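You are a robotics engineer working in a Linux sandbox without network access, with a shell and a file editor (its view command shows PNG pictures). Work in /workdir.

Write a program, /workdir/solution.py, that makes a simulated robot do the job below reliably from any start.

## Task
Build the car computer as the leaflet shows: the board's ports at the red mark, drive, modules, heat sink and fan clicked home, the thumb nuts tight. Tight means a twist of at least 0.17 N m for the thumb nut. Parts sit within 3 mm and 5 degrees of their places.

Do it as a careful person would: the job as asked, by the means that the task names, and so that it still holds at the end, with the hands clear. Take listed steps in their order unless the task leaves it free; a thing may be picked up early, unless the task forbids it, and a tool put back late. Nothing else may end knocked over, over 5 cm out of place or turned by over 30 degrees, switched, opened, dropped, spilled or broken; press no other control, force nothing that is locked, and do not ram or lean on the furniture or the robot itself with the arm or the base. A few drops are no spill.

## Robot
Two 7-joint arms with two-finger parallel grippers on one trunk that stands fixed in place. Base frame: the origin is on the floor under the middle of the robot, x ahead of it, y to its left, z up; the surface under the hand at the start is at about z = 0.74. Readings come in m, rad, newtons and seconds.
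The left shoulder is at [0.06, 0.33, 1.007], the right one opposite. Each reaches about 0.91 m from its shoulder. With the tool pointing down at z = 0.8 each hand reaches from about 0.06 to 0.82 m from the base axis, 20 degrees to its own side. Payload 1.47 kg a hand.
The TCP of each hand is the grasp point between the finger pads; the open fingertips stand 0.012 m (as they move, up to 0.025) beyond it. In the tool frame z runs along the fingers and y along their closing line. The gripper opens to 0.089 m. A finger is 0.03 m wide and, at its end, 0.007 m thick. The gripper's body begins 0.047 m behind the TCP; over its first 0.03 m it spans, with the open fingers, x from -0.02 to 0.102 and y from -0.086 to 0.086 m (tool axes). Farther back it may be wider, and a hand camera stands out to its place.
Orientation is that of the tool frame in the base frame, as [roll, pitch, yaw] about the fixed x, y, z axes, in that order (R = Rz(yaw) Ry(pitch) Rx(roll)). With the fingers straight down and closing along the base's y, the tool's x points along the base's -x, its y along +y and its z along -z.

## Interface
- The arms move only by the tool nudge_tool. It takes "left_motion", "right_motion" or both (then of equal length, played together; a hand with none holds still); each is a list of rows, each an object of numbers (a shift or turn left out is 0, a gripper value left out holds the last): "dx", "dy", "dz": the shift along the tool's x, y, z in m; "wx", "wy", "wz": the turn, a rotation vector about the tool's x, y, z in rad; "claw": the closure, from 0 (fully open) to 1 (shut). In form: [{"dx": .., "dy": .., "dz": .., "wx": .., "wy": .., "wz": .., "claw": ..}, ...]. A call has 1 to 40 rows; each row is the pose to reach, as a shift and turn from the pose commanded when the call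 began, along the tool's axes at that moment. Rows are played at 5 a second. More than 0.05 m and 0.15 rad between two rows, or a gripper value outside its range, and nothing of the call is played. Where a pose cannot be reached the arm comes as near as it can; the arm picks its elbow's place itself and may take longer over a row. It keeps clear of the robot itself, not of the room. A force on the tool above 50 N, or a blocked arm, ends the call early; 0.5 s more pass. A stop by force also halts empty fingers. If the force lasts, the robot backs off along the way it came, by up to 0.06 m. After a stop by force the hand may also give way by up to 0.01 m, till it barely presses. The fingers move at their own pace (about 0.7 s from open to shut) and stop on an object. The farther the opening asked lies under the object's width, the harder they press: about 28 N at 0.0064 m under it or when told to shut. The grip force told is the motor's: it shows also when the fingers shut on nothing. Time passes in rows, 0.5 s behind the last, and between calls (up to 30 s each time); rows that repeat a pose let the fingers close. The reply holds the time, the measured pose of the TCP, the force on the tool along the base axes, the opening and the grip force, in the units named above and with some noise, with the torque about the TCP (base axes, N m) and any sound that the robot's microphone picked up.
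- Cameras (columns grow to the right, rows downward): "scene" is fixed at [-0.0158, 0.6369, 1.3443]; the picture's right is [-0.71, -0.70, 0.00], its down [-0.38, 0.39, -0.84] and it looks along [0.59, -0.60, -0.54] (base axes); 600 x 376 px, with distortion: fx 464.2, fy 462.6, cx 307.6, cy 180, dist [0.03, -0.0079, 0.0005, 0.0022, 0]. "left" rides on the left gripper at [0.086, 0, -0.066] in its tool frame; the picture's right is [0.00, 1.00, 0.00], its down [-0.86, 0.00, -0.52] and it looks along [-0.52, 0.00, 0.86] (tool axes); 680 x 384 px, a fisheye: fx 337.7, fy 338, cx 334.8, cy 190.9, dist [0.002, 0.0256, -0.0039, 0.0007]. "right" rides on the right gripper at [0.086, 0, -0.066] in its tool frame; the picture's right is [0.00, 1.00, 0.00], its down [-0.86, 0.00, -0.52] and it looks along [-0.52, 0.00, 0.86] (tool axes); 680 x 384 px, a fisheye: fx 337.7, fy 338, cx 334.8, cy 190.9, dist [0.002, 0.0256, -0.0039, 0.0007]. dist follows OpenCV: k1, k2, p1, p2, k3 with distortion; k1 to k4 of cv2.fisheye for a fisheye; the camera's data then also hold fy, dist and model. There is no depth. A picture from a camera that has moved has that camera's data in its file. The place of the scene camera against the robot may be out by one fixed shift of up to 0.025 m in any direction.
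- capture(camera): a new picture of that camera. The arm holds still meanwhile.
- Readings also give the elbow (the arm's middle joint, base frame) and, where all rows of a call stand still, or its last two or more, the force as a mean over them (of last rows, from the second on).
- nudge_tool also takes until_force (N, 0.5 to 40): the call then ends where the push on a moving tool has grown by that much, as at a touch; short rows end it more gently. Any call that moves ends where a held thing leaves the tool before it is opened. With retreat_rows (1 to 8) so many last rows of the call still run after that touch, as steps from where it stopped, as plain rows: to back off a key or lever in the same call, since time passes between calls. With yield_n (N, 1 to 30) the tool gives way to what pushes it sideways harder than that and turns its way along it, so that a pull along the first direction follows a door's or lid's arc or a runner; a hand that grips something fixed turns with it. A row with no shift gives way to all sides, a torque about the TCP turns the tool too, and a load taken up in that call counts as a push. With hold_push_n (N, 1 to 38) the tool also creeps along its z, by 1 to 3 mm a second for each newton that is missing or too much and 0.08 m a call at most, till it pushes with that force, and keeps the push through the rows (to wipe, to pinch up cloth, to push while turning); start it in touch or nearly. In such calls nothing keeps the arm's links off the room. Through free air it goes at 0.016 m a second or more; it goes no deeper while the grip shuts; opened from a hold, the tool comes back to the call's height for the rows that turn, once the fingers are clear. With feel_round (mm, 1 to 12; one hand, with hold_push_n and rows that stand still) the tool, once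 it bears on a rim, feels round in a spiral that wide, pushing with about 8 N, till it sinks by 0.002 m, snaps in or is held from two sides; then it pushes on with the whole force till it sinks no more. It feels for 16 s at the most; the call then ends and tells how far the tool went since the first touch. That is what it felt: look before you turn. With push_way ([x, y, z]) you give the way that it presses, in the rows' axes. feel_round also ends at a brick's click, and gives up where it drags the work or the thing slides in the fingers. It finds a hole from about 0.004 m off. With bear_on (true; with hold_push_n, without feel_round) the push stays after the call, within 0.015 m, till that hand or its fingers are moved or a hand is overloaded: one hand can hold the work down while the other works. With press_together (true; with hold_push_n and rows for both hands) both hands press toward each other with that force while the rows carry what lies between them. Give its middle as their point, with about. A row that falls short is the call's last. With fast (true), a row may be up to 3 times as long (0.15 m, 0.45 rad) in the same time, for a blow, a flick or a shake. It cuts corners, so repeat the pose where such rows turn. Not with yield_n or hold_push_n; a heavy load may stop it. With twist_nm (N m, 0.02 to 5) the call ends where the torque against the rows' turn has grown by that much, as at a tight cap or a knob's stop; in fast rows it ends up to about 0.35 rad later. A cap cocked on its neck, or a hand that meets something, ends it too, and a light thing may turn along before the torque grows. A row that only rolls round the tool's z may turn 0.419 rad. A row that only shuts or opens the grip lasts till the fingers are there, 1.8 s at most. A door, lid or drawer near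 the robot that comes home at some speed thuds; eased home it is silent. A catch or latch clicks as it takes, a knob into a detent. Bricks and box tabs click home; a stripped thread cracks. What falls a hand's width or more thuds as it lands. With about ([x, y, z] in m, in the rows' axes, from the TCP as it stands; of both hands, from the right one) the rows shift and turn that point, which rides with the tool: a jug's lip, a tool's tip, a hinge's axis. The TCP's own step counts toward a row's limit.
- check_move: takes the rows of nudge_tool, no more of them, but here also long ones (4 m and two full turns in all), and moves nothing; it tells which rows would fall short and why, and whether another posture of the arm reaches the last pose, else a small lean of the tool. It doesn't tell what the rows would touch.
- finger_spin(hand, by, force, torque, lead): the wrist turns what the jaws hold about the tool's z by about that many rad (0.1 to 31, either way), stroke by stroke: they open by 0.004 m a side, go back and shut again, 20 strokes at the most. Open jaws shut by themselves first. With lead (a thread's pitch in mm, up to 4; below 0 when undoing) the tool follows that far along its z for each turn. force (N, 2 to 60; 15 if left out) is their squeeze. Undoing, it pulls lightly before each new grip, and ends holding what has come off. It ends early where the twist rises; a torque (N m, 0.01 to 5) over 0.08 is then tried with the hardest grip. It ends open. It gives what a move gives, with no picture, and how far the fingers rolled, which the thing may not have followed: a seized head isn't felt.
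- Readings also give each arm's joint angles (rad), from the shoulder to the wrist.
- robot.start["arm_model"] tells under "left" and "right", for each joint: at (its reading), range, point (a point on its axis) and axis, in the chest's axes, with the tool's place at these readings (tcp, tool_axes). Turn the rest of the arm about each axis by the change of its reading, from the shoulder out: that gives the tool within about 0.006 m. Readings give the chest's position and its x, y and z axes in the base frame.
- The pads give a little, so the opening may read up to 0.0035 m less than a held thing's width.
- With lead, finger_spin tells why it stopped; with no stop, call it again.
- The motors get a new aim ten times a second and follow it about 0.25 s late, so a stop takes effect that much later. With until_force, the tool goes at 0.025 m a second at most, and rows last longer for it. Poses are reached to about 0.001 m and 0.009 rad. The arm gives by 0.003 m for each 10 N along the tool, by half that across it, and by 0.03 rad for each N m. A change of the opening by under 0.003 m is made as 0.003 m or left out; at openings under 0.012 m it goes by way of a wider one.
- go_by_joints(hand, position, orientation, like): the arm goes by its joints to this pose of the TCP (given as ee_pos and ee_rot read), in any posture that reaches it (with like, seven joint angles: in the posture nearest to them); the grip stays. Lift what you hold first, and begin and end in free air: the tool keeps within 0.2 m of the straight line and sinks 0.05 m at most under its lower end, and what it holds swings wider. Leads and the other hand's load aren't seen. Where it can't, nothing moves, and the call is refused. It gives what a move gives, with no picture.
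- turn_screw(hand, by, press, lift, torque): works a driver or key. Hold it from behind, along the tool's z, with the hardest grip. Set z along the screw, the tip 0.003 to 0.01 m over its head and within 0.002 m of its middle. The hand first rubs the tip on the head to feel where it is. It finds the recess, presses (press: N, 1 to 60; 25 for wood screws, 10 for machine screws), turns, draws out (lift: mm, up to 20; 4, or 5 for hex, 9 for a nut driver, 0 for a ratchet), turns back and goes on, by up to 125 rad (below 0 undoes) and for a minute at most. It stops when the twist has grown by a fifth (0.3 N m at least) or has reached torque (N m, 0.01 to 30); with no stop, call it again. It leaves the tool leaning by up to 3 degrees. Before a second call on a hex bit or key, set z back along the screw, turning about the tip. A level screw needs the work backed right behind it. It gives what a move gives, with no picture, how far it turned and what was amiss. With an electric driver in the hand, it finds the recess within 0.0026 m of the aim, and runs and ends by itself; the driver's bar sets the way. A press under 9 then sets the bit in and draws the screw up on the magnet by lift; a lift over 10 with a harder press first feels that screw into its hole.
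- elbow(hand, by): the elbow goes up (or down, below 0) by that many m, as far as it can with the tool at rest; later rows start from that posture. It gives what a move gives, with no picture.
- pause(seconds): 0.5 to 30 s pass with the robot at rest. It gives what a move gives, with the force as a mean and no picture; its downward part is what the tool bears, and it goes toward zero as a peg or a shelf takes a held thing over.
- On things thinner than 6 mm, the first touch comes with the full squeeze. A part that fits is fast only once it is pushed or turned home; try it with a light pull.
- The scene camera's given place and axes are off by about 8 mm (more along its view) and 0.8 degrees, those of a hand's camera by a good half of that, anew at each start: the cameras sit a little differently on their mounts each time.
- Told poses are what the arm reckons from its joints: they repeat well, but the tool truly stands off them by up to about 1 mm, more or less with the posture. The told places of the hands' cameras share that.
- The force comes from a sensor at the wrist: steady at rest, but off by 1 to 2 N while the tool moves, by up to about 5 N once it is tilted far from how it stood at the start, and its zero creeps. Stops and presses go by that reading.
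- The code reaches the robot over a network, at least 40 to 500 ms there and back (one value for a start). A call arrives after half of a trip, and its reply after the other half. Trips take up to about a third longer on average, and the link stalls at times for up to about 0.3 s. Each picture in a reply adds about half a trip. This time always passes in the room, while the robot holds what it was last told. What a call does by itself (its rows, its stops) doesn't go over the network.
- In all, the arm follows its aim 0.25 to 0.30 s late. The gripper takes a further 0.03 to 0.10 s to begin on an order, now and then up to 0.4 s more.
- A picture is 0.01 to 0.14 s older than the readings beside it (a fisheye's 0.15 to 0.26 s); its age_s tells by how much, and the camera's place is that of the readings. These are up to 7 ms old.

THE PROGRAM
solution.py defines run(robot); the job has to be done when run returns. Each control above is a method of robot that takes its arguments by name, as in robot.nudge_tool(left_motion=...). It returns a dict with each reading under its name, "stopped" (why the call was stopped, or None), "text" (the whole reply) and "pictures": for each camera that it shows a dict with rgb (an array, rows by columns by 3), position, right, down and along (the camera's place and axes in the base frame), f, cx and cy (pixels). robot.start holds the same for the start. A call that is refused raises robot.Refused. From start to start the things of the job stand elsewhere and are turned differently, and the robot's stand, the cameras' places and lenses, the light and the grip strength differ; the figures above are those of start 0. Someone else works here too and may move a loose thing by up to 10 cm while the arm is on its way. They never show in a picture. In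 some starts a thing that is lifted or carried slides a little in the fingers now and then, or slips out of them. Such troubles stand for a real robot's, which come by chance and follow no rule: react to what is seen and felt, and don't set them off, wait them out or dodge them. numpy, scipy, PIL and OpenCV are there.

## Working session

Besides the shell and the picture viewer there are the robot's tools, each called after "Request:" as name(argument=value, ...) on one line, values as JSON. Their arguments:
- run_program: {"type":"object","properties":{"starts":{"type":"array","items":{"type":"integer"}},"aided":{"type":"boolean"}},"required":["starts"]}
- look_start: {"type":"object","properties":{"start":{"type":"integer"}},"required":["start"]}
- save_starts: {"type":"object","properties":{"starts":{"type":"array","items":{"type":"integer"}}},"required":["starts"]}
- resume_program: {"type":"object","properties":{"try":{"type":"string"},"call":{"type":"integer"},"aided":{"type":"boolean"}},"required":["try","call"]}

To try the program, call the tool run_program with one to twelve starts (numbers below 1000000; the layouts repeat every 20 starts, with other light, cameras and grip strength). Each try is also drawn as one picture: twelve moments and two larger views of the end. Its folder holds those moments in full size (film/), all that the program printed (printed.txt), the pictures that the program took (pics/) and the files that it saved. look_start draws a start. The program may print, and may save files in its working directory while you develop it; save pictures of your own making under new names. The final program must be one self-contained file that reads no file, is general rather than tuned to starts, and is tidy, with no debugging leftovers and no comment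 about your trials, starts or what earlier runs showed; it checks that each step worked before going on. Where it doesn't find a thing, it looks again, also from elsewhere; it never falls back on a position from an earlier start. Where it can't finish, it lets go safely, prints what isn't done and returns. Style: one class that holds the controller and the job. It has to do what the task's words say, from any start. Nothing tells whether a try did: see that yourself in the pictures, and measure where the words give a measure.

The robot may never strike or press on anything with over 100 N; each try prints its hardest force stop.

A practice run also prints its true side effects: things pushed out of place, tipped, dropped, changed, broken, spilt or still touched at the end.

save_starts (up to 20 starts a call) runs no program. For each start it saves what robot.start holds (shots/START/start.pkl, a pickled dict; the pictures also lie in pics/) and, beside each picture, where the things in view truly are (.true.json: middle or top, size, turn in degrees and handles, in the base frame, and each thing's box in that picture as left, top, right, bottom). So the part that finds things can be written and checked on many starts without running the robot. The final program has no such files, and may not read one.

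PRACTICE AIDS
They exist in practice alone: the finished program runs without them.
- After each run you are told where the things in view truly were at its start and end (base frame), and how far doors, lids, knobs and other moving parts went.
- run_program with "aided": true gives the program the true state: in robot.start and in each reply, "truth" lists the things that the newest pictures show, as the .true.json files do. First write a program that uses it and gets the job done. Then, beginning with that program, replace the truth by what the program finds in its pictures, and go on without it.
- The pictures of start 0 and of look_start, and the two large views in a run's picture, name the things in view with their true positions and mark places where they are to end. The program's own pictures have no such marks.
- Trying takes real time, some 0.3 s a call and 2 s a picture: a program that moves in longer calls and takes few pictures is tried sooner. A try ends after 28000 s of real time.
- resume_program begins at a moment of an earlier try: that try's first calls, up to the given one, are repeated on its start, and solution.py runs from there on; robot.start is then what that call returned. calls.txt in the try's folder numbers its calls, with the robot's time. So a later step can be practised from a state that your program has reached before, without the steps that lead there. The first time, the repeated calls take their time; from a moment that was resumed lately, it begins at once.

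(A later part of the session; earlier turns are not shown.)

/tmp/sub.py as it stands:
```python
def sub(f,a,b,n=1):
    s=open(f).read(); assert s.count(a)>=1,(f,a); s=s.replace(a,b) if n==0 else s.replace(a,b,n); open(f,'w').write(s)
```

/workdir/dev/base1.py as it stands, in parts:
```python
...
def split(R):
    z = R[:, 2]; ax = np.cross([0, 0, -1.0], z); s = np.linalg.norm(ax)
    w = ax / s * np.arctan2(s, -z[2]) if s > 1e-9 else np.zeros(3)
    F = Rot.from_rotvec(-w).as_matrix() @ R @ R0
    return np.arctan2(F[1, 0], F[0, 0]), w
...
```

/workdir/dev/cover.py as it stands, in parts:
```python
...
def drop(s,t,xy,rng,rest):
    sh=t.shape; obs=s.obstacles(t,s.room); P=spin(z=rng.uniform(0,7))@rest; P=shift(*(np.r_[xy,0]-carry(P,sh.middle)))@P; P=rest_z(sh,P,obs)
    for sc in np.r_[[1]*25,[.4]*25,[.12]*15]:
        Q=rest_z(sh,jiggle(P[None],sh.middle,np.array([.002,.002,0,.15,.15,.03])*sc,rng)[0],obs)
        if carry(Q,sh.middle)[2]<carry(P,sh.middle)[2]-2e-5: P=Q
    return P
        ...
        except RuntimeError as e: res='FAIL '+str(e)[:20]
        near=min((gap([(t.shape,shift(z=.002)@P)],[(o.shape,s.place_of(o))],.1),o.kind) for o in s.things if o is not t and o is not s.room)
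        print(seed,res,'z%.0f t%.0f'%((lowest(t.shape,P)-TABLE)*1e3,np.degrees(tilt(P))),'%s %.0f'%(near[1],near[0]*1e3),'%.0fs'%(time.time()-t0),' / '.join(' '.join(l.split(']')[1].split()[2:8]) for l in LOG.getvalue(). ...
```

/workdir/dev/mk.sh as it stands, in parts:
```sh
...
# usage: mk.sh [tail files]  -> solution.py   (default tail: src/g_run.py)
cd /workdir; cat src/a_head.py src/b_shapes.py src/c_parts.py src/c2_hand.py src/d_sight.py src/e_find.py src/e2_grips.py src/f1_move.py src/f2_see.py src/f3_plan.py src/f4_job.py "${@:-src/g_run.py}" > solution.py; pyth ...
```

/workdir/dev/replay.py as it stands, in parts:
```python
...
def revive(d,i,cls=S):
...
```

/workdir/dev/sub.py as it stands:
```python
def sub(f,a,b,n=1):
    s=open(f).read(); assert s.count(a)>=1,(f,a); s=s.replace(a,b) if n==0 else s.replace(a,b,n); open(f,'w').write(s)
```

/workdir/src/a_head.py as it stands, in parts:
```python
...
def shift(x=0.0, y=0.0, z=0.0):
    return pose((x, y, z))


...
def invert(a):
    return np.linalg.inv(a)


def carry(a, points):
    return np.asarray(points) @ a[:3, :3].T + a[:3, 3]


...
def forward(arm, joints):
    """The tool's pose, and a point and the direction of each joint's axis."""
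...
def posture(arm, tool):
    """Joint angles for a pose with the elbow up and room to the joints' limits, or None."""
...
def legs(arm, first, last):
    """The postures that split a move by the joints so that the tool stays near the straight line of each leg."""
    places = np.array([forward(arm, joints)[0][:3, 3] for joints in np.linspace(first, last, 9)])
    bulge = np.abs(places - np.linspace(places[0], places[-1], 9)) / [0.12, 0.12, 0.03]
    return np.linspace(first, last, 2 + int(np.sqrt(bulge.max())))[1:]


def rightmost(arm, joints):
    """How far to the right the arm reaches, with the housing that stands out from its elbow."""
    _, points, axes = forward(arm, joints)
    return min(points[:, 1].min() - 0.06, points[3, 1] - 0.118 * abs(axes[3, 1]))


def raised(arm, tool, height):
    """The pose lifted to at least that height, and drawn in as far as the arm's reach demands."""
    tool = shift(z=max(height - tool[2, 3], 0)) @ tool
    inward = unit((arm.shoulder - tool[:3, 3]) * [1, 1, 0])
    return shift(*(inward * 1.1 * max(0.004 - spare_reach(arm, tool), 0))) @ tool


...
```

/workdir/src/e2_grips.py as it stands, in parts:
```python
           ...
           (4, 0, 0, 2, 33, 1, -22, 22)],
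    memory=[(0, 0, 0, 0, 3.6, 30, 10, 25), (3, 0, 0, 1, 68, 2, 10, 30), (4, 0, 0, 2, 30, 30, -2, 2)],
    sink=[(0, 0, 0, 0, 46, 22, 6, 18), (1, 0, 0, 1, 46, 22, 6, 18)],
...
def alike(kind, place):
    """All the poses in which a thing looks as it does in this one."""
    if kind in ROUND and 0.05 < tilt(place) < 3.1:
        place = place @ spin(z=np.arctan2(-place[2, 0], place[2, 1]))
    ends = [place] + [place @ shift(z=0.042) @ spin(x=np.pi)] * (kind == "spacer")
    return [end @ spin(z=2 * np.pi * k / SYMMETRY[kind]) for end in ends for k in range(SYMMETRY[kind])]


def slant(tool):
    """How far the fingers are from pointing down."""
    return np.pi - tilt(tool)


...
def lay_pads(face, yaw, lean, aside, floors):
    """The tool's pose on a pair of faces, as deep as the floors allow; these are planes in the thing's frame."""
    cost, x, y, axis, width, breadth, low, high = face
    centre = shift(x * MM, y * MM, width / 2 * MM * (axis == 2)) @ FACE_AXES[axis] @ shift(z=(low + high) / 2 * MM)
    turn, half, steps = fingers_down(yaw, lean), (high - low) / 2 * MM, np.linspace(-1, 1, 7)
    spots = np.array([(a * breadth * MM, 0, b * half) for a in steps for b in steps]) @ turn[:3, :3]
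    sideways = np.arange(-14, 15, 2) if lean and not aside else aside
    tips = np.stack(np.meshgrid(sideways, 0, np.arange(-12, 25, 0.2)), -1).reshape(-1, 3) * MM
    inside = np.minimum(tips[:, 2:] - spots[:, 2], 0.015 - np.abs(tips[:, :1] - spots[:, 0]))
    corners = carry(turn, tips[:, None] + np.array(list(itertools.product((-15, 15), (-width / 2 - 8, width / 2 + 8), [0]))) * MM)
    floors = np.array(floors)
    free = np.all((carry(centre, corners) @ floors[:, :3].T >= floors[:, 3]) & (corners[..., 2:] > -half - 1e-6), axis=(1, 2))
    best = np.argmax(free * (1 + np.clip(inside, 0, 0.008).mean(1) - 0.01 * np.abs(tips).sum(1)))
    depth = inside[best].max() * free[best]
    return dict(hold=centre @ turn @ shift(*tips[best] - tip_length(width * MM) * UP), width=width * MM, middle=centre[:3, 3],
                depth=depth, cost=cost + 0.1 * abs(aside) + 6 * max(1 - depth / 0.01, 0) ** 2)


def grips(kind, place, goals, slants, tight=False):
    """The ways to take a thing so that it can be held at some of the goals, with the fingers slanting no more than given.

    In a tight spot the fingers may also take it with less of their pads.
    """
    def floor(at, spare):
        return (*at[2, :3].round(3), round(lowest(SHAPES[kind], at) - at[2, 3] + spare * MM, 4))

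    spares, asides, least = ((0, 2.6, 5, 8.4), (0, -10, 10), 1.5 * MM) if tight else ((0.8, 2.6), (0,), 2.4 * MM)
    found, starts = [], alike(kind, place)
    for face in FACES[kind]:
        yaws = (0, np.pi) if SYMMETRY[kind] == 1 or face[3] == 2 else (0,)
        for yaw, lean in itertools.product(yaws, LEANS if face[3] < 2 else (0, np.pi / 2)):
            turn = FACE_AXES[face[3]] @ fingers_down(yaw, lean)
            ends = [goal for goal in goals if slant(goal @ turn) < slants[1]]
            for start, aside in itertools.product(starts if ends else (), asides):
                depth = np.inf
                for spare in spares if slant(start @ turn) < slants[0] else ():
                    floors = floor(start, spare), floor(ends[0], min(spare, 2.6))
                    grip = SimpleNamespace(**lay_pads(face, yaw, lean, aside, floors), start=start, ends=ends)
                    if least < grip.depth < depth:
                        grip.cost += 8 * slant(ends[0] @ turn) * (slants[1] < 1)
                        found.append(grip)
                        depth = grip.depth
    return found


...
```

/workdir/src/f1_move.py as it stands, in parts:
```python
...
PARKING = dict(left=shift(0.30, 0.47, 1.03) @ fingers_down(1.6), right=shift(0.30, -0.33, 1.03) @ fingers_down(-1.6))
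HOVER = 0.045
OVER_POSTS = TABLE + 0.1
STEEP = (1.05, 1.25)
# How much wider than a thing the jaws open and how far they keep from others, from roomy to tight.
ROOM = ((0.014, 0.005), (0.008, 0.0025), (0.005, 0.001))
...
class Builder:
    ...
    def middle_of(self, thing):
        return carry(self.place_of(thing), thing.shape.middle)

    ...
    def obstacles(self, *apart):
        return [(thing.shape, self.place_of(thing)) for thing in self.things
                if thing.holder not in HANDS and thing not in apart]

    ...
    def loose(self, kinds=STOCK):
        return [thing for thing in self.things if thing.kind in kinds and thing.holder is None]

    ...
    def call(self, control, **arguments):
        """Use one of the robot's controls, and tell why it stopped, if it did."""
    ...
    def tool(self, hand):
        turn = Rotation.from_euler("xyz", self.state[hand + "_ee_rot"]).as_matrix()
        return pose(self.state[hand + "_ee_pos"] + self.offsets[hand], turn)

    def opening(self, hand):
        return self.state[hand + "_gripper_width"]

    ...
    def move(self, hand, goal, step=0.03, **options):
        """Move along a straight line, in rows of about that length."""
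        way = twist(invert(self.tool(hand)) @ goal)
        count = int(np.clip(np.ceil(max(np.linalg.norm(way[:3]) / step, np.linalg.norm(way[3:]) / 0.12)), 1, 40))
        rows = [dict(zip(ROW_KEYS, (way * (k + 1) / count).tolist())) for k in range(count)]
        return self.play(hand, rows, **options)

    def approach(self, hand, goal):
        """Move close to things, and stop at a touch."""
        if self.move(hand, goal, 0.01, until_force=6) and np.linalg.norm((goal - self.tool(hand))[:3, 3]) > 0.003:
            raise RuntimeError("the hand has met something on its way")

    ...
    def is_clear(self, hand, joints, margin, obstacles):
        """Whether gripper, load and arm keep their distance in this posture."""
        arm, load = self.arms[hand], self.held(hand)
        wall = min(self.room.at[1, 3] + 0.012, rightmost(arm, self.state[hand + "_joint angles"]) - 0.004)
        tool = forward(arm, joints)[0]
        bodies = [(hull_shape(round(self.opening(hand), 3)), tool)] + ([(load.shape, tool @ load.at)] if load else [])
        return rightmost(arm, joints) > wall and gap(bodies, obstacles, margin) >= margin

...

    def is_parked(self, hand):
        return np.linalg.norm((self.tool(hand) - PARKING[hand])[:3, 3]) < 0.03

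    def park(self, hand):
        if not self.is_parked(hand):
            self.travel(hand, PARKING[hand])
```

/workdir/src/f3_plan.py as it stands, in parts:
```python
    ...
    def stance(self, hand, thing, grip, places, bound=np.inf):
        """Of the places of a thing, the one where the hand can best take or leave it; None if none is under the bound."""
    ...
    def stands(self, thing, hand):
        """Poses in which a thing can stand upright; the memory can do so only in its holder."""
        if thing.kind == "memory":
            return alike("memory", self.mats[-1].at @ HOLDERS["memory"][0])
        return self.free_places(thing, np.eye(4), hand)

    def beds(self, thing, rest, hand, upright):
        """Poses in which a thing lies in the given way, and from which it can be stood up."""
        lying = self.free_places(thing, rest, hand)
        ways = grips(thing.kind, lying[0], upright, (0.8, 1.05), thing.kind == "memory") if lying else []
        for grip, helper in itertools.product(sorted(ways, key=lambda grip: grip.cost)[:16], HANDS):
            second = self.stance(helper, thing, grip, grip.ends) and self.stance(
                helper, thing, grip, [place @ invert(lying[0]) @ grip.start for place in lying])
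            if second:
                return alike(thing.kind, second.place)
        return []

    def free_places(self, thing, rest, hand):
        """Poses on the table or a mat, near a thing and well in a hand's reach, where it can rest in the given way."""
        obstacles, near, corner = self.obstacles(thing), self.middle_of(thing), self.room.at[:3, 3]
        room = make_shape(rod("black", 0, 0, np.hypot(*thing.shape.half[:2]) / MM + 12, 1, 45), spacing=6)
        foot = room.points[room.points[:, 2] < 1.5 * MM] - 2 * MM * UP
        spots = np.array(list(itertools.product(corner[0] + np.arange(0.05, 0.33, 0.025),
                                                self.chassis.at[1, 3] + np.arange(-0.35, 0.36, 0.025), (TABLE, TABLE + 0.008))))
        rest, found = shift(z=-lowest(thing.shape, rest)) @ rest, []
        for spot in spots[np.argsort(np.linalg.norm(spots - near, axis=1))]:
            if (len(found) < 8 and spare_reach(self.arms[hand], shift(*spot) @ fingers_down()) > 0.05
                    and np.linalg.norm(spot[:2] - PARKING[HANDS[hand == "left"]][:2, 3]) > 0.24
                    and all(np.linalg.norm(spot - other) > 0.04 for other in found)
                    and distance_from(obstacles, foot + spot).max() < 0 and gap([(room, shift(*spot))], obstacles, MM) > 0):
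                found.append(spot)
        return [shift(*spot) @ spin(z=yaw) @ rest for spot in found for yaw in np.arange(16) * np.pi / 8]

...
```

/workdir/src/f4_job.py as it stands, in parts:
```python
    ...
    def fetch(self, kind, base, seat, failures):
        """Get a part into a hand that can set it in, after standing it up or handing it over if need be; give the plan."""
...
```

```bash
cd /workdir && sed -i 's/for o in s.things if o is not t and o is not s.room)/for o in s.things if o.kind!=kind and o is not s.room)/' dev/cover.py && cat > /tmp/d.py <<'EOF'
import sys
src=open('dev/cover.py').read().split("if __name__")[0]; exec(src)
kind='memory'
for seed in (0,1,2,6,8):
        rng=np.random.default_rng(seed); d='runs/014_start%d'%[43,49,56,45,47,59][seed%6]; L=pickle.load(open(d+'/log.pkl','rb'))
        i=next(i for i,v in enumerate(L['views']) if v['tag']=='inspect '+kind)
        s=revive(d,i); t=s.loose([kind])[0]
        f=rng.uniform(0,1)**2; xy=(s.middle_of(t)*(1-f)+f*s.middle_of(s.chassis))[:2]+rng.normal(size=2)*0.025
        rests=RESTS.get(kind,[])*2
        t.at=drop(s,t,xy,rng,rests[rng.integers(len(rests))])
        up=s.stands(t,'left'); G=grips(kind,t.at,up,STEEP,True)
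        print(seed,len(G),carry(invert(s.mats[1].at),s.middle_of(t))*1e3, (invert(s.mats[1].at)@t.at)[:3,1])
        for g in sorted(G,key=lambda g:g.cost)[:14]:
            print('   c%.1f w%.0f d%.1f sl %.0f/%.0f'%(g.cost,g.width*1e3,g.depth*1e3,np.degrees(slant(g.start@g.hold)),np.degrees(slant(g.ends[0]@g.hold))),[(bool(s.stance(h,t,g,[g.start])),bool(s.stance(h,t,g,g.ends))) for h in HANDS])
EOF
python3 /tmp/d.py
```

```text
0 0 [  32.7 -150.7    6.9] [0.6 0.8 0.2]
1 4 [  76.  -116.4   10.1] [-0.8 -0.6  0. ]
   c5.9 w68 d3.1 sl 55/34 [(False, True), (False, False)]
   c5.9 w68 d3.1 sl 55/34 [(False, True), (False, False)]
   c8.0 w68 d1.9 sl 55/34 [(False, True), (False, True)]
   c8.0 w68 d1.9 sl 55/34 [(False, True), (False, True)]
2 0 [  54.2 -101.    14.9] [ 0.9 -0.5 -0. ]
6 4 [  77.7 -204.2    1.3] [-0.5  0.9  0. ]
   c6.4 w68 d2.4 sl 56/34 [(False, True), (False, False)]
   c6.4 w68 d2.4 sl 56/34 [(False, True), (False, False)]
   c8.0 w68 d1.9 sl 56/34 [(False, True), (False, False)]
   c8.0 w68 d1.9 sl 56/34 [(False, True), (False, False)]
8 4 [  24.9 -129.4   11. ] [ 0.2  1.  -0. ]
   c7.0 w68 d1.9 sl 57/34 [(False, True), (False, False)]
   c7.0 w68 d1.9 sl 57/34 [(False, True), (False, False)]
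   c8.0 w68 d1.9 sl 57/34 [(False, True), (False, False)]
   c8.0 w68 d1.9 sl 57/34 [(False, True), (False, False)]
```

```bash
cd /workdir && cat > /tmp/p.py <<'EOF'
exec(open('dev/sub.py').read())
f='src/e2_grips.py'
sub(f,'''(3, 0, 0, 1, 68, 2, 10, 30), (4, 0, 0, 2, 30, 30, -2, 2)],''','''(3, 0, 0, 1, 68, 2, 10, 30), (3, 0, 0, 1, 68, 2, 2, 30),
            (4, 0, 0, 2, 30, 30, -2, 2)],''')
EOF
python3 /tmp/p.py; python3 /tmp/d.py | cut -c1-100 | head -60; export OMP_NUM_THREADS=1; (timeout 550 python3 dev/cover.py memory 0 14 > /tmp/a.txt 2>&1 & timeout 550 python3 dev/cover.py power 0 14 > /tmp/b.txt 2>&1; wait); cat /tmp/a.txt /tmp/b.txt | grep -v GO | cut -c1-200
```

```text
0 0 [  32.7 -150.7    6.9] [0.6 0.8 0.2]
1 14 [  76.  -116.4   10.1] [-0.8 -0.6  0. ]
   c5.9 w68 d3.1 sl 55/34 [(False, True), (False, False)]
   c5.9 w68 d3.1 sl 55/34 [(False, True), (False, False)]
   c6.1 w68 d2.8 sl 21/68 [(False, False), (False, False)]
   c6.1 w68 d2.8 sl 21/67 [(False, False), (False, False)]
   c6.4 w68 d2.5 sl 44/45 [(False, True), (False, False)]
   c6.4 w68 d2.5 sl 44/45 [(False, False), (False, False)]
   c6.4 w68 d2.5 sl 55/34 [(False, True), (False, False)]
   c6.4 w68 d2.5 sl 55/34 [(False, True), (False, False)]
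   c6.4 w68 d2.5 sl 33/56 [(False, True), (False, False)]
   c6.4 w68 d2.5 sl 33/56 [(False, False), (False, False)]
   c8.0 w68 d1.9 sl 55/34 [(False, True), (False, True)]
   c8.0 w68 d1.9 sl 55/34 [(False, True), (False, True)]
   c8.2 w68 d1.6 sl 55/34 [(False, True), (False, True)]
   c8.2 w68 d1.6 sl 55/34 [(False, True), (False, True)]
2 0 [  54.2 -101.    14.9] [ 0.9 -0.5 -0. ]
6 12 [  77.7 -204.2    1.3] [-0.5  0.9  0. ]
   c6.1 w68 d2.8 sl 23/68 [(False, False), (False, False)]
   c6.1 w68 d2.8 sl 22/67 [(False, False), (False, False)]
   c6.2 w68 d2.8 sl 56/34 [(False, True), (False, False)]
   c6.2 w68 d2.8 sl 56/34 [(False, True), (False, False)]
   c6.4 w68 d2.5 sl 45/45 [(False, True), (False, False)]
   c6.4 w68 d2.5 sl 45/45 [(False, True), (False, False)]
   c6.4 w68 d2.5 sl 34/56 [(False, True), (False, False)]
   c6.4 w68 d2.5 sl 34/56 [(False, False), (False, False)]
   c6.4 w68 d2.4 sl 56/34 [(False, True), (False, False)]
   c6.4 w68 d2.4 sl 56/34 [(False, True), (False, False)]
   c8.0 w68 d1.9 sl 56/34 [(False, True), (False, False)]
   c8.0 w68 d1.9 sl 56/34 [(False, True), (False, False)]
8 12 [  24.9 -129.4   11. ] [ 0.2  1.  -0. ]
   c6.3 w68 d2.6 sl 23/68 [(False, False), (False, False)]
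   c6.3 w68 d2.6 sl 23/67 [(False, False), (False, False)]
   c6.4 w68 d2.5 sl 46/45 [(False, True), (False, False)]
   c6.4 w68 d2.5 sl 46/45 [(False, False), (False, False)]
   c6.4 w68 d2.5 sl 34/56 [(False, False), (False, False)]
   c6.4 w68 d2.5 sl 34/56 [(False, False), (False, False)]
   c6.7 w68 d2.2 sl 57/34 [(False, True), (False, False)]
   c6.7 w68 d2.2 sl 57/34 [(False, True), (False, False)]
   c7.0 w68 d1.9 sl 57/34 [(False, True), (False, False)]
   c7.0 w68 d1.9 sl 57/34 [(False, True), (False, False)]
   c8.0 w68 d1.9 sl 57/34 [(False, True), (False, False)]
   c8.0 w68 d1.9 sl 57/34 [(False, True), (False, False)]
0 ok z0 t93 left_mat 2 5s left c7.0 w68 d2 slant 13/11 / left c9.0 w68 d3 slant 45/45 / left c1.0 w4 d15 slant 0/0
1 ok z9 t89 left_mat 2 3s left c8.5 w30 d3 slant 1/0 / left c9.0 w68 d3 slant 45/45 / left c1.3 w4 d15 slant 0/0
2 ok z9 t109 left_mat 2 5s left c7.2 w68 d3 slant 4/23 / left c10.0 w68 d3 slant 56/34 / left c2.1 w4 d15 slant 0/0
3 ok z15 t90 left_mat 1 1s left c10.2 w68 d2 slant 33/56 / left c1.0 w4 d15 slant 0/0
4 ok z0 t50 chassis 2 16s left c10.3 w68 d3 slant 52/11 / left c8.9 w68 d3 slant 56/34 / left c1.1 w4 d15 slant 0/0
5 ok z0 t107 board 2 3s left c9.0 w30 d3 slant 40/0 / left c8.9 w68 d3 slant 56/34 / left c1.0 w4 d15 slant 0/0
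6 ok z0 t90 chassis 19 3s left c5.9 w68 d3 slant 0/0 / left c9.0 w68 d3 slant 45/45 / left c1.0 w4 d15 slant 0/0
7 ok z9 t93 chassis 2 1s left c9.7 w68 d2 slant 59/34 / left c1.3 w4 d15 slant 0/0
8 ok z9 t91 left_mat 2 3s left c8.4 w68 d3 slant 2/0 / left c10.0 w68 d3 slant 56/34 / left c2.1 w4 d15 slant 0/0
9 ok z36 t83 board 2 1s left c13.4 w68 d2 slant 30/68 / left c1.0 w4 d15 slant 0/0
10 FAIL there is no way to b z35 t91 power 2 5s 
11 ok z9 t89 left_mat 2 1s left c8.9 w68 d3 slant 55/34 / left c1.0 w4 d15 slant 0/0
12 ok z17 t90 left_mat 2 1s left c8.9 w68 d3 slant 56/34 / left c1.0 w4 d15 slant 0/0
13 ok z0 t89 board 2 3s left c7.6 w30 d3 slant 33/0 / left c9.0 w68 d3 slant 45/45 / left c1.3 w4 d15 slant 0/0
0 ok z9 t90 fan 2 6s left c13.2 w44 d4 slant 56/56 / left c6.6 w44 d6 slant 45/45 / left c0.1 w10 d15 slant 0/0
1 ok z9 t12 left_mat 2 0s left c0.2 w10 d15 slant 12/0
2 ok z6 t101 left_mat 2 4s left c4.0 w44 d6 slant 15/11 / left c6.6 w44 d6 slant 45/45 / left c0.1 w10 d15 slant 0/0
3 ok z20 t1 fan 3 0s left c0.1 w10 d15 slant 1/0
4 ok z0 t74 chassis 1 2s left c3.3 w10 d12 slant 40/45 / left c0.0 w10 d15 slant 0/0
5 ok z80 t94 chassis 1 3s left c7.7 w44 d4 slant 50/45 / left c0.0 w10 d15 slant 0/0
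6 ok z0 t90 chassis 10 3s left c6.8 w44 d5 slant 45/45 / left c0.0 w10 d15 slant 0/0
7 ok z0 t18 chassis 2 0s left c0.3 w10 d15 slant 18/0
8 ok z9 t90 fan 1 7s left c10.1 w44 d5 slant 56/34 / left c0.1 w10 d15 slant 0/0
9 FAIL there is no free way z33 t93 board 1 1s left c8.6 w44 d4 slant 25/67
10 ok z33 t98 board 2 2s left c8.6 w44 d4 slant 30/68 / left c0.0 w10 d15 slant 0/0
11 ok z8 t104 left_mat 2 2s left c8.5 w44 d4 slant 48/56 / left c0.0 w10 d15 slant 0/0
12 ok z6 t100 left_mat 2 1s left c9.7 w44 d3 slant 34/67 / left c0.1 w10 d15 slant 0/0
13 ok z9 t0 chassis 2 1s left c5.9 w10 d13 slant 22/22
```

```bash
cd /workdir && cat > /tmp/d.py <<'EOF'
import sys
src=open('dev/cover.py').read().split("if __name__")[0]; exec(src)
kind=sys.argv[1]; k=[st[0] for st in STEPS].index(kind)
class T(S):
    def travel(s,h,goal):
        try: super().travel(h,goal)
        except RuntimeError:
            arm=s.arms[h]; print('start',s.tool(h)[:3,3],'goal',goal[:3,3],np.degrees(slant(goal)),posture(arm,goal))
            for height in TABLE + np.array([0.13, 0.16, 0.20, 0.25, 0.32]):
                a,b=posture(arm,raised(arm,s.tool(h),height)),posture(arm,raised(arm,goal,height)); print(a,b)
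                if a is not None and b is not None: print([int(s.is_clear(h,q,0.014,s.obstacles())) for q in np.linspace(a,b,20)])
            raise
for seed in map(int,sys.argv[2:]):
        rng=np.random.default_rng(seed); d='runs/014_start%d'%[43,49,56,45,47,59][seed%6]; L=pickle.load(open(d+'/log.pkl','rb'))
        i=next(i for i,v in enumerate(L['views']) if v['tag']=='inspect '+kind)
        s=revive(d,i,T); t=s.loose([kind])[0]
        for o in s.loose([kind])[1:]: o.kind='x'+kind
        f=rng.uniform(0,1)**2; xy=(s.middle_of(t)*(1-f)+f*s.middle_of(s.chassis))[:2]+rng.normal(size=2)*0.025
        rests=RESTS.get(kind,[])*2*(kind in('memory','power','spacer','nut'))+[np.eye(4)]*(kind not in('memory','spacer'))
        t.at=drop(s,t,xy,rng,rests[rng.integers(len(rests))]); np.set_printoptions(precision=2); print(t.at)
        try: s.fetch(kind,next(o for o in s.things if o.kind==STEPS[k][1]),shift(*np.array(STEPS[k][2])*MM),0)
        except RuntimeError as e: print(e)
EOF
python3 /tmp/d.py power 9 | cut -c1-160
```

```text
[[ 0.27 -0.03  0.96  0.53]
 [-0.96 -0.05  0.26  0.08]
 [ 0.04 -1.   -0.05  0.78]
 [ 0.    0.    0.    1.  ]]
[   3] inspect power v 0
[  12]   find power 0.80(0.80)[545  81 780] t93 | rest []
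[  12] take power left c8.6 w44 d4 slant 25/67 open 58/58 v2
[  20]   last 0.80/100 [ 0.  0. -0. -0. -0.  0.]  w 44.0
[  21] put [420.32 149.48 740.  ] t0
[  26]   load 0.80/0.80/100  [ 0.  0. -0.  0.  0. -0.] 
[  30] inspect power v 4
start [0.36 0.18 0.78] goal [0.41 0.14 0.84] 5.729577951308263 [ 0.51 -0.08  0.01  2.55 -0.14  0.61 -2.12]
None [ 0.51 -0.15  0.01  2.52 -0.12  0.71 -2.14]
None [ 0.51 -0.2   0.01  2.48 -0.11  0.81 -2.15]
None [ 0.52 -0.27  0.02  2.41 -0.09  0.93 -2.17]
None [ 0.52 -0.32  0.01  2.31 -0.09  1.09 -2.18]
None [ 0.52 -0.34  0.01  2.13 -0.08  1.29 -2.19]
there is no free way for the arm
```

```bash
cd /workdir && cat > /tmp/p.py <<'EOF'
exec(open('dev/sub.py').read())
f='src/f1_move.py'
s=open(f).read()
a=s.index('    def travel('); b=s.index('    def is_parked')
s=s[:a]+'''    def rise(self, hand, height):
        if self.tool(hand)[2, 3] < height - 0.002:
            stopped = self.move(hand, raised(self.arms[hand], self.tool(hand), height))
            if stopped:
                raise RuntimeError(stopped)

    def travel(self, hand, goal):
        """Go to a pose in free air: up, across by the joints, and down, no higher than the things in between demand."""
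        if goal is not PARKING[hand]:
            self.park(HANDS[hand == "left"])
        self.rise(hand, HEIGHTS[0])
        arm, start, obstacles = self.arms[hand], self.tool(hand), self.obstacles()
        for height in HEIGHTS:
            over = raised(arm, goal, height)
            first = posture(arm, raised(arm, start, height)) if height > max(start[2, 3], HEIGHTS[0]) + 0.002 else self.joints(hand)
            last = posture(arm, over)
            if first is None or last is None:
                continue
            count = 4 + int(np.abs(last - first) @ [30, 30, 20, 20, 10, 10, 4])
            if all(self.is_clear(hand, joints, 0.014, obstacles) for joints in np.linspace(first, last, count)):
                break
        else:
            raise RuntimeError("there is no free way for the arm")
        self.rise(hand, height)
        for joints in legs(arm, self.joints(hand), last):
            tool = over if np.allclose(joints, last) else forward(arm, joints)[0]
            stopped = self.call("go_by_joints", hand=hand, position=(tool[:3, 3] - self.offsets[hand]).tolist(),
                                orientation=Rotation.from_matrix(tool[:3, :3]).as_euler("xyz").tolist(), like=joints.tolist())
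            if stopped:
                raise RuntimeError(stopped)
        if over[2, 3] > goal[2, 3] + 0.002:
            self.approach(hand, goal)

'''+s[b:]
open(f,'w').write(s)
sub(f,'''    def opening(self, hand):''','''    def joints(self, hand):
        return np.array(self.state[hand + "_joint angles"])

    def opening(self, hand):''')
sub(f,'rightmost(arm, self.state[hand + "_joint angles"])','rightmost(arm, self.joints(hand))')
sub(f,'OVER_POSTS = TABLE + 0.1\n','OVER_POSTS = TABLE + 0.1\nHEIGHTS = TABLE + np.array([0.13, 0.16, 0.20, 0.25, 0.32])\n')
EOF
python3 /tmp/p.py; export OMP_NUM_THREADS=1; (timeout 570 python3 dev/cover.py nut 0 30 > /tmp/a.txt 2>&1 & (timeout 280 python3 dev/cover.py fan 0 16;  timeout 280 python3 dev/cover.py sink 0 16) > /tmp/b.txt 2>&1; wait); cat /tmp/a.txt /tmp/b.txt | grep -v GO | cut -c1-170
```

```text
0 ok z9 t90 right_mat 2 2s right c4.8 w25 d5 slant 22/68 / right c0.0 w25 d11 slant 0/0
1 ok z9 t90 xnut 2 6s left c12.6 w25 d2 slant 11/55 / left c1.0 w25 d8 slant 35/11 / left c0.0 w25 d11 slant 0/0
2 ok z0 t18 xnut 32 1s left c0.9 w25 d11 slant 18/0
3 ok z0 t0 xnut 54 0s right c0.0 w25 d11 slant 0/0
4 ok z95 t0 cover 2 0s left c0.0 w25 d11 slant 0/0
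5 ok z0 t0 right_mat 3 3s left c0.5 w25 d9 slant 11/11 / left c0.0 w25 d11 slant 0/0
6 ok z9 t0 right_mat 2 0s right c0.0 w25 d11 slant 0/0
7 FAIL there is no way to b z9 t180 right_mat 2 2s 
8 ok z0 t1 xnut 36 1s left c0.7 w25 d11 slant 1/0
9 ok z0 t48 right_mat 1 3s right c3.9 w25 d5 slant 58/11 / right c0.0 w25 d11 slant 0/0
10 ok z77 t47 cover 2 3s left c1.1 w25 d8 slant 36/11 / left c0.0 w25 d11 slant 0/0
11 ok z8 t7 right_mat 2 0s right c0.5 w25 d11 slant 7/0
12 ok z9 t10 right_mat 2 0s right c0.1 w25 d11 slant 10/0
13 ok z0 t0 chassis 36 0s right c0.1 w25 d11 slant 0/0
14 FAIL there is no way to b z-0 t180 right_mat 22 2s 
15 ok z9 t0 right_mat 2 0s right c0.0 w25 d11 slant 0/0
16 ok z23 t47 xnut 2 2s right c1.1 w25 d8 slant 13/34 / right c0.2 w25 d11 slant 0/0
17 FAIL there is no way to b z9 t180 chassis 2 3s 
18 FAIL there is no way to b z9 t180 right_mat 2 3s 
19 ok z9 t0 right_mat 2 0s right c1.1 w25 d11 slant 0/0
20 ok z0 t0 right_mat 5 2s right c0.3 w25 d9 slant 11/11 / left c0.5 w25 d11 slant 0/0
21 FAIL there is no way to b z9 t180 right_mat 2 2s 
22 ok z0 t1 right_mat 41 0s right c0.2 w25 d11 slant 1/0
23 ok z8 t0 right_mat 2 1s left c0.4 w25 d11 slant 0/0
24 ok z9 t47 right_mat 2 2s right c1.1 w25 d8 slant 14/34 / right c0.0 w25 d11 slant 0/0
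25 ok z0 t0 right_mat 15 0s right c0.1 w25 d11 slant 0/0
26 FAIL there is no way to b z-0 t180 right_mat 84 1s 
27 ok z9 t0 right_mat 2 0s right c0.0 w25 d11 slant 0/0
28 FAIL there is no way to b z-0 t180 chassis 8 3s 
29 ok z8 t1 right_mat 2 0s right c0.5 w25 d11 slant 1/0
0 ok z0 t15 left_mat 2 0s left c0.6 w40 d7 slant 15/0
1 ok z9 t0 left_mat 2 0s left c0.5 w40 d7 slant 0/0
2 ok z9 t0 left_mat 2 0s left c0.5 w40 d7 slant 0/0
3 ok z0 t15 left_mat 2 0s left c0.6 w40 d7 slant 15/0
4 ok z33 t27 board 2 0s left c0.9 w40 d7 slant 27/0
5 ok z0 t37 chassis 3 0s left c3.1 w40 d6 slant 26/11
6 ok z0 t39 board 0 0s left c5.9 w40 d4 slant 22/23
7 ok z0 t19 chassis 2 0s left c0.7 w40 d7 slant 19/0
8 ok z0 t14 chassis 1 1s left c5.7 w40 d4 slant 16/23
9 ok z52 t0 sink 2 0s left c2.5 w40 d7 slant 0/0
10 ok z52 t0 sink 2 0s left c0.5 w40 d7 slant 0/0
11 ok z8 t0 left_mat 2 0s left c0.4 w40 d7 slant 0/0
12 ok z9 t0 left_mat 2 0s left c0.4 w40 d7 slant 0/0
13 ok z0 t16 chassis 2 1s left c0.6 w40 d7 slant 16/0
14 ok z47 t28 memory 2 0s left c7.6 w40 d4 slant 12/23
15 ok z20 t24 board 2 0s left c1.8 w40 d7 slant 24/0
0 ok z19 t1 fan 2 0s left c0.1 w46 d12 slant 1/0
1 ok z8 t8 left_mat 2 1s left c3.1 w46 d12 slant 8/0
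2 ok z9 t0 left_mat 2 0s left c0.1 w46 d12 slant 0/0
3 ok z0 t14 left_mat 2 0s left c0.1 w46 d12 slant 14/0
4 ok z0 t56 chassis 2 2s left c1.3 w46 d8 slant 25/34 / left c0.0 w46 d12 slant 0/0
5 ok z0 t38 board 1 1s left c2.1 w46 d10 slant 27/11
6 ok z0 t9 left_mat 2 0s left c0.1 w46 d12 slant 9/0
7 ok z9 t15 left_mat 1 0s left c0.2 w46 d12 slant 15/0
8 ok z6 t16 left_mat 2 0s left c0.2 w46 d12 slant 16/0
9 ok z32 t60 memory 1 2s left c1.6 w46 d8 slant 33/34 / left c0.0 w46 d12 slant 0/0
10 ok z37 t0 board 2 0s left c2.0 w46 d12 slant 0/0
11 ok z8 t0 left_mat 2 0s left c0.1 w46 d12 slant 0/0
12 ok z9 t0 left_mat 2 0s left c0.0 w46 d12 slant 0/0
13 ok z0 t12 chassis 2 0s left c0.1 w46 d12 slant 12/0
14 ok z59 t9 memory 2 0s left c3.1 w46 d12 slant 9/0
15 ok z0 t15 chassis 2 0s left c0.2 w46 d12 slant 15/0
```

```bash
cd /workdir && cat > /tmp/p.py <<'EOF'
exec(open('dev/sub.py').read())
f='src/e2_grips.py'
sub(f,'''    free = np.all((carry(centre, corners) @ floors[:, :3].T >= floors[:, 3]) & (corners[..., 2:] > -half - 1e-6), axis=(1, 2))
''','''    free = np.all(carry(centre, corners) @ floors[:, :3].T >= floors[:, 3], axis=(1, 2))
    free &= (corners[..., 2].min(1) > -half - 1e-6) | (abs(lean) > 1.6)
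''')
EOF
python3 /tmp/p.py; export OMP_NUM_THREADS=1; (for s in 7 14 17 18 21 26 28; do python3 dev/cover.py nut $s $((s+1)); done > /tmp/a.txt 2>&1 & (timeout 180 python3 dev/cover.py drive 0 14;  timeout 200 python3 dev/cover.py board 0 12; timeout 180 python3 dev/cover.py cover 0 12) > /tmp/b.txt 2>&1; wait); cat /tmp/a.txt /tmp/b.txt | grep -v GO | cut -c1-170
```

```text
7 FAIL there is no way to b z9 t180 right_mat 2 2s 
14 FAIL there is no way to b z-0 t180 right_mat 22 2s 
17 FAIL there is no way to b z9 t180 chassis 2 4s 
18 FAIL there is no way to b z9 t180 right_mat 2 3s 
21 FAIL there is no way to b z9 t180 right_mat 2 3s 
26 FAIL there is no way to b z-0 t180 right_mat 84 2s 
28 FAIL there is no way to b z-0 t180 chassis 8 3s 
0 ok z20 t9 sink 1 0s left c0.1 w54 d9 slant 9/0
1 ok z8 t15 sink 1 0s left c0.3 w54 d9 slant 15/0
2 ok z8 t0 left_mat 2 0s left c0.8 w54 d9 slant 0/0
3 ok z0 t10 left_mat 2 0s left c0.2 w54 d9 slant 10/0
4 ok z0 t17 left_mat 1 0s left c1.3 w54 d9 slant 17/0
5 ok z8 t1 left_mat 2 0s left c0.6 w54 d9 slant 1/0
6 ok z15 t4 fan 2 0s left c0.7 w54 d9 slant 4/0
7 ok z9 t17 left_mat 1 2s left c2.2 w78 d9 slant 17/0 / left c0.3 w54 d9 slant 0/0
8 ok z8 t16 left_mat 2 0s left c0.6 w54 d9 slant 16/0
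9 ok z9 t54 chassis 0 2s left c2.1 w54 d6 slant 23/34 / left c0.2 w54 d9 slant 0/0
10 ok z16 t0 chassis 2 0s left c3.0 w54 d6 slant 11/11
11 ok z8 t12 board 2 0s left c0.5 w54 d7 slant 12/0
12 ok z8 t0 left_mat 2 0s left c0.1 w54 d9 slant 0/0
13 ok z9 t1 fan 1 0s left c0.6 w54 d9 slant 1/0
0 ok z8 t26 memory 2 0s left c0.4 w18 d10 slant 26/0
1 ok z12 t12 memory 2 0s left c0.4 w18 d10 slant 12/0
2 ok z18 t0 left_mat 2 0s left c0.6 w18 d10 slant 0/0
3 ok z10 t8 left_mat 2 0s left c0.1 w18 d10 slant 8/0
4 ok z19 t10 chassis 2 0s left c0.1 w18 d10 slant 10/0
5 ok z9 t15 chassis 1 0s left c0.4 w18 d10 slant 15/0
6 ok z2 t21 leaflet 1 0s left c1.0 w18 d10 slant 21/0
7 ok z14 t19 memory 2 0s left c0.7 w18 d10 slant 19/0
8 ok z9 t14 sink 3 0s left c0.5 w18 d10 slant 14/0
9 FAIL there is no way to b z9 t60 chassis 1 1s 
10 ok z9 t22 chassis 0 1s left c2.2 w10 d6 slant 22/0
11 ok z0 t10 left_mat 2 0s left c0.1 w18 d10 slant 10/0
0 ok z0 t49 right_mat 0 0s right c5.3 w48 d12 slant 27/23
1 ok z0 t7 right_mat 2 0s right c0.1 w12 d15 slant 7/0
2 ok z18 t0 right_mat 2 0s right c2.1 w12 d13 slant 11/11
3 ok z18 t0 right_mat 2 0s right c0.3 w12 d15 slant 0/0
4 ok z46 t22 spacer 0 0s left c0.3 w12 d15 slant 22/0
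5 ok z6 t36 spacer 1 1s left c2.2 w12 d13 slant 25/11
6 ok z18 t0 leaflet 1 0s right c0.2 w12 d15 slant 0/0
7 ok z9 t0 chassis 2 0s right c0.1 w12 d15 slant 0/0
8 ok z18 t0 right_mat 2 0s right c2.1 w12 d13 slant 11/11
9 FAIL there is no way to b z0 t67 chassis 1 1s 
10 ok z63 t17 chassis 2 0s left c0.3 w12 d15 slant 17/0
11 ok z14 t2 right_mat 2 0s right c0.2 w12 d15 slant 2/0
```

```bash
cd /workdir && cat > /tmp/p.py <<'EOF'
exec(open('dev/sub.py').read())
f='src/e2_grips.py'
sub(f,'''            ends = [goal for goal in goals if slant(goal @ turn) < slants[1]]
''','''            ends = [goal for goal in goals if slant(goal @ turn) < slants[1] and abs(goal[2] @ turn[:, 1]) < 0.2]
            ends.sort(key=lambda goal: round(slant(goal @ turn), 1))
''')
EOF
python3 /tmp/p.py; export OMP_NUM_THREADS=1; (for s in 7 14 17 18 21 26 28; do python3 dev/cover.py nut $s $((s+1)); done > /tmp/a.txt 2>&1 & (timeout 400 python3 dev/cover.py spacer 14 34) > /tmp/b.txt 2>&1; wait); cat /tmp/a.txt /tmp/b.txt | grep -v GO | cut -c1-170
```

```text
7 FAIL there is no way to b z9 t180 right_mat 2 2s 
14 FAIL there is no way to b z-0 t180 right_mat 22 2s 
17 FAIL there is no way to b z9 t180 chassis 2 4s 
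18 FAIL there is no way to b z9 t180 right_mat 2 3s 
21 FAIL there is no way to b z9 t180 right_mat 2 3s 
26 FAIL there is no way to b z-0 t180 right_mat 84 2s 
28 FAIL there is no way to b z-0 t180 chassis 8 3s 
14 ok z0 t90 xspacer 17 3s right c4.4 w14 d5 slant 56/34 / left c1.3 w14 d15 slant 0/0
15 ok z9 t90 right_mat 2 4s right c6.2 w14 d5 slant 23/67 / right c1.0 w14 d15 slant 0/0
16 ok z9 t90 right_mat 2 4s right c4.5 w14 d5 slant 56/34 / right c1.2 w14 d15 slant 0/0
17 FAIL there is no way to b z31 t90 board 2 46s 
18 ok z9 t90 right_mat 2 3s right c5.6 w14 d3 slant 45/45 / right c1.0 w14 d15 slant 0/0
19 FAIL there is no way to b z8 t90 cover 2 12s 
20 ok z9 t90 right_mat 2 3s right c4.5 w14 d5 slant 56/34 / left c1.6 w14 d15 slant 0/0
21 ok z9 t90 right_mat 2 3s right c4.8 w14 d5 slant 23/67 / right c1.0 w14 d15 slant 0/0
22 ok z9 t90 right_mat 2 4s right c5.8 w14 d5 slant 45/45 / left c1.1 w14 d15 slant 0/0
23 ok z9 t90 chassis 2 9s right c3.4 w42 d8 slant 0/0 / left c4.4 w14 d4 slant 34/56 / left c1.0 w14 d15 slant 0/0
24 ok z9 t90 right_mat 2 7s right c3.1 w42 d10 slant 0/0 / right c4.4 w14 d5 slant 56/34 / right c1.0 w14 d15 slant 0/0
25 ok z9 t90 right_mat 1 3s right c4.6 w14 d4 slant 34/56 / right c1.1 w14 d15 slant 0/0
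26 ok z8 t90 right_mat 2 3s right c4.5 w14 d4 slant 34/56 / left c1.4 w14 d15 slant 0/0
27 ok z0 t76 right_mat 2 12s left c4.3 w14 d5 slant 9/22 / left c4.5 w14 d4 slant 34/56 / left c1.0 w14 d15 slant 0/0
28 ok z0 t107 chassis 2 15s left c2.6 w14 d5 slant 6/11 / left c4.5 w14 d4 slant 34/56 / left c1.0 w14 d15 slant 0/0
29 ok z8 t90 right_mat 2 4s right c5.8 w14 d5 slant 45/45 / left c1.1 w14 d15 slant 0/0
30 ok z9 t90 right_mat 2 3s right c5.5 w14 d3 slant 34/56 / right c1.0 w14 d15 slant 0/0
31 FAIL there is no way to b z30 t90 board 1 30s 
32 ok z9 t90 right_mat 2 3s right c4.4 w14 d5 slant 56/34 / left c1.6 w14 d15 slant 0/0
33 ok z9 t90 right_mat 2 4s right c5.5 w14 d5 slant 56/34 / right c1.0 w14 d15 slant 0/0
```

```bash
cd /workdir && cat > /tmp/d.py <<'EOF'
import sys
src=open('dev/cover.py').read().split("if __name__")[0]; exec(src)
kind=sys.argv[1]; k=[st[0] for st in STEPS].index(kind)
for seed in map(int,sys.argv[2:]):
        rng=np.random.default_rng(seed); d='runs/014_start%d'%[43,49,56,45,47,59][seed%6]; L=pickle.load(open(d+'/log.pkl','rb'))
        i=next(i for i,v in enumerate(L['views']) if v['tag']=='inspect '+kind)
        s=revive(d,i); t=s.loose([kind])[0]
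        for o in s.loose([kind])[1:]: o.kind='x'+kind
        f=rng.uniform(0,1)**2; xy=(s.middle_of(t)*(1-f)+f*s.middle_of(s.chassis))[:2]+rng.normal(size=2)*0.025
        rests=RESTS.get(kind,[])*2*(kind in('memory','power','spacer','nut'))+[np.eye(4)]*(kind not in('memory','spacer'))
        t.at=drop(s,t,xy,rng,rests[rng.integers(len(rests))]); np.set_printoptions(precision=2)
        print('chassis frame',carry(invert(s.chassis.at),s.middle_of(t))*1e3,(invert(s.chassis.at)@t.at)[:3,2],'mat',carry(invert(s.mats[0].at),s.middle_of(t))*1e3,(invert(s.mats[0].at)@t.at)[:3,2])
        up=s.stands(t,'right')
        for rest in RESTS[kind][:2]:
            B=s.beds(t,rest,'right',up); G=grips(kind,t.at,B,STEEP,True); print(len(B),len(G))
            for g in sorted(G,key=lambda g:g.cost)[:5]:
                print('   c%.1f w%.0f d%.1f sl %.0f/%.0f'%(g.cost,g.width*1e3,g.depth*1e3,np.degrees(slant(g.start@g.hold)),np.degrees(slant(g.ends[0]@g.hold))),[(bool(s.stance(h,t,g,[g.start])),bool(s.stance(h,t,g,g.ends))) for h in HANDS])
EOF
python3 /tmp/d.py nut 26 | cut -c1-160;python3 /tmp/d.py spacer 17 19 31 | cut -c1-160
```

```text
chassis frame [213.22 154.13   8.1 ] [ 0. -0. -1.] mat [-226.3    85.68    7.33] [-0.  0. -1.]
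0 0
12 0
chassis frame [ 60.28 -12.24  37.99] [0.03 1.   0.  ] mat [ -0.47 172.42  37.74] [ 1.   -0.02  0.  ]
24 596
   c0.4 w14 d7.5 sl 0/0 [(False, True), (False, True)]
   c0.4 w14 d7.5 sl 0/0 [(False, True), (False, True)]
   c0.4 w14 d7.5 sl 0/0 [(False, True), (False, True)]
   c0.4 w14 d7.5 sl 0/0 [(False, True), (False, True)]
   c0.9 w14 d6.1 sl 11/11 [(False, True), (False, True)]
chassis frame [213.74 -26.5   16.49] [-0.45  0.89 -0.  ] mat [-14.74  35.18  14.99] [ 0.82  0.57 -0.  ]
24 596
   c0.4 w14 d7.5 sl 0/0 [(False, False), (False, False)]
   c0.4 w14 d7.5 sl 0/0 [(False, False), (False, False)]
   c0.4 w14 d7.5 sl 0/0 [(False, False), (False, False)]
   c0.4 w14 d7.5 sl 0/0 [(False, False), (False, False)]
   c0.9 w14 d6.1 sl 11/11 [(False, False), (False, False)]
chassis frame [21.46 -5.58 38.02] [-0.09 -1.    0.  ] mat [-21.45 228.4   37.18] [-1.   -0.05  0.  ]
24 596
   c0.4 w14 d7.5 sl 0/0 [(False, True), (False, True)]
   c0.4 w14 d7.5 sl 0/0 [(False, True), (False, True)]
   c0.4 w14 d7.5 sl 0/0 [(False, True), (False, True)]
   c0.4 w14 d7.5 sl 0/0 [(False, True), (False, True)]
   c0.9 w14 d6.1 sl 11/11 [(False, True), (False, True)]
```

```bash
cd /workdir && cat > /tmp/p.py <<'EOF'
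exec(open('dev/sub.py').read())
f='src/f3_plan.py'
s=open(f).read()
a=s.index('        lying = self.free_places(thing, rest, hand)'); b=s.index('    def free_places')
s=s[:a]+'''        lying, best, bound = self.free_places(thing, rest, hand), [], np.inf
        ways = grips(thing.kind, lying[0], upright, STEEP, thing.kind == "memory") if lying else []
        for grip, helper in itertools.product(sorted(ways, key=lambda grip: grip.cost)[:24], HANDS):
            leave = self.stance(helper, thing, grip, grip.ends, bound - grip.cost)
            starts = [place @ invert(lying[0]) @ grip.start for place in lying]
            take = leave and self.stance(helper, thing, grip, starts, bound - grip.cost - leave.cost)
            if take:
                best, bound = alike(thing.kind, take.place), grip.cost + leave.cost + take.cost
        return best

'''+s[b:]
open(f,'w').write(s)
EOF
python3 /tmp/p.py; export OMP_NUM_THREADS=1; (for s in 7 14 17 18 21 26 28; do python3 dev/cover.py nut $s $((s+1)); done > /tmp/a.txt 2>&1 & (timeout 400 python3 dev/cover.py memory 14 34) > /tmp/b.txt 2>&1; wait); cat /tmp/a.txt /tmp/b.txt | grep -v GO | cut -c1-170
```

```text
7 ok z9 t180 right_mat 2 9s right c6.2 w25 d3 slant 56/34 / right c4.7 w25 d5 slant 23/67 / left c0.0 w25 d11 slant 0/0
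14 ok z-0 t180 right_mat 22 4s right c6.3 w25 d3 slant 22/68 / right c4.7 w25 d5 slant 23/67 / left c0.5 w25 d11 slant 0/0
17 FAIL there is no free way z9 t180 chassis 2 3s left c6.0 w25 d3 slant 23/67
18 ok z9 t180 right_mat 2 4s left c7.4 w25 d3 slant 23/67 / right c4.7 w25 d5 slant 23/67 / right c0.0 w25 d11 slant 0/0
21 FAIL there is no way to b z9 t180 right_mat 2 11s 
26 ok z-0 t180 right_mat 84 4s right c6.3 w25 d3 slant 22/68 / right c4.7 w25 d5 slant 23/67 / left c0.5 w25 d11 slant 0/0
28 FAIL there is no way to b z-0 t180 chassis 8 13s 
14 ok z37 t90 board 1 4s left c6.7 w68 d2 slant 11/11 / left c9.9 w68 d3 slant 56/34 / left c2.1 w4 d15 slant 0/0
15 FAIL the memory is not wh z10 t90 chassis 2 0s 
16 ok z9 t90 left_mat 1 8s left c7.8 w68 d3 slant 22/22 / left c8.9 w68 d3 slant 56/34 / left c1.1 w4 d15 slant 0/0
17 ok z33 t76 board 2 5s left c7.2 w30 d3 slant 21/0 / left c8.8 w68 d3 slant 56/34 / left c1.0 w4 d15 slant 0/0
18 ok z9 t80 left_mat 2 1s left c7.6 w68 d5 slant 14/68 / left c1.0 w4 d15 slant 0/0
19 ok z9 t90 left_mat 2 4s left c6.9 w68 d2 slant 10/0 / left c8.9 w68 d3 slant 56/34 / left c1.3 w4 d15 slant 0/0
20 ok z9 t87 left_mat 2 4s left c6.8 w68 d2 slant 13/11 / left c9.9 w68 d3 slant 56/34 / left c2.1 w4 d15 slant 0/0
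21 FAIL there is no way to b z0 t86 board 2 4s 
22 ok z9 t90 left_mat 2 8s left c7.4 w68 d3 slant 11/11 / left c8.9 w68 d3 slant 56/34 / left c1.1 w4 d15 slant 0/0
23 ok z0 t89 chassis 3 8s left c6.8 w68 d3 slant 23/22 / left c8.9 w68 d3 slant 56/34 / left c1.0 w4 d15 slant 0/0
24 ok z9 t90 left_mat 2 3s left c5.8 w68 d3 slant 0/0 / left c8.9 w68 d3 slant 56/34 / left c1.0 w4 d15 slant 0/0
25 ok z8 t87 left_mat 2 3s left c7.0 w30 d3 slant 11/0 / left c8.9 w68 d3 slant 56/34 / left c1.3 w4 d15 slant 0/0
26 ok z15 t91 left_mat 2 5s left c6.9 w68 d3 slant 5/0 / left c9.9 w68 d3 slant 56/34 / left c2.1 w4 d15 slant 0/0
27 ok z0 t86 left_mat 2 4s right c10.7 w30 d3 slant 12/0 / left c9.0 w68 d3 slant 56/34 / left c1.0 w4 d15 slant 0/0
28 FAIL the memory is not wh z48 t90 board 2 0s 
29 ok z17 t90 left_mat 2 1s left c9.0 w68 d3 slant 45/45 / left c1.0 w4 d15 slant 0/0
30 ok z8 t96 left_mat 2 3s left c7.1 w30 d3 slant 8/0 / left c8.9 w68 d3 slant 56/34 / left c1.0 w4 d15 slant 0/0
31 ok z31 t148 chassis 1 5s right c9.9 w68 d2 slant 32/34 / left c8.9 w68 d3 slant 56/34 / left c1.3 w4 d15 slant 0/0
32 ok z17 t90 left_mat 2 4s left c8.1 w68 d3 slant 11/11 / left c9.9 w68 d3 slant 56/34 / left c2.1 w4 d15 slant 0/0
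33 ok z9 t96 left_mat 2 5s left c6.1 w68 d3 slant 8/11 / left c9.0 w68 d3 slant 56/34 / left c1.0 w4 d15 slant 0/0
```

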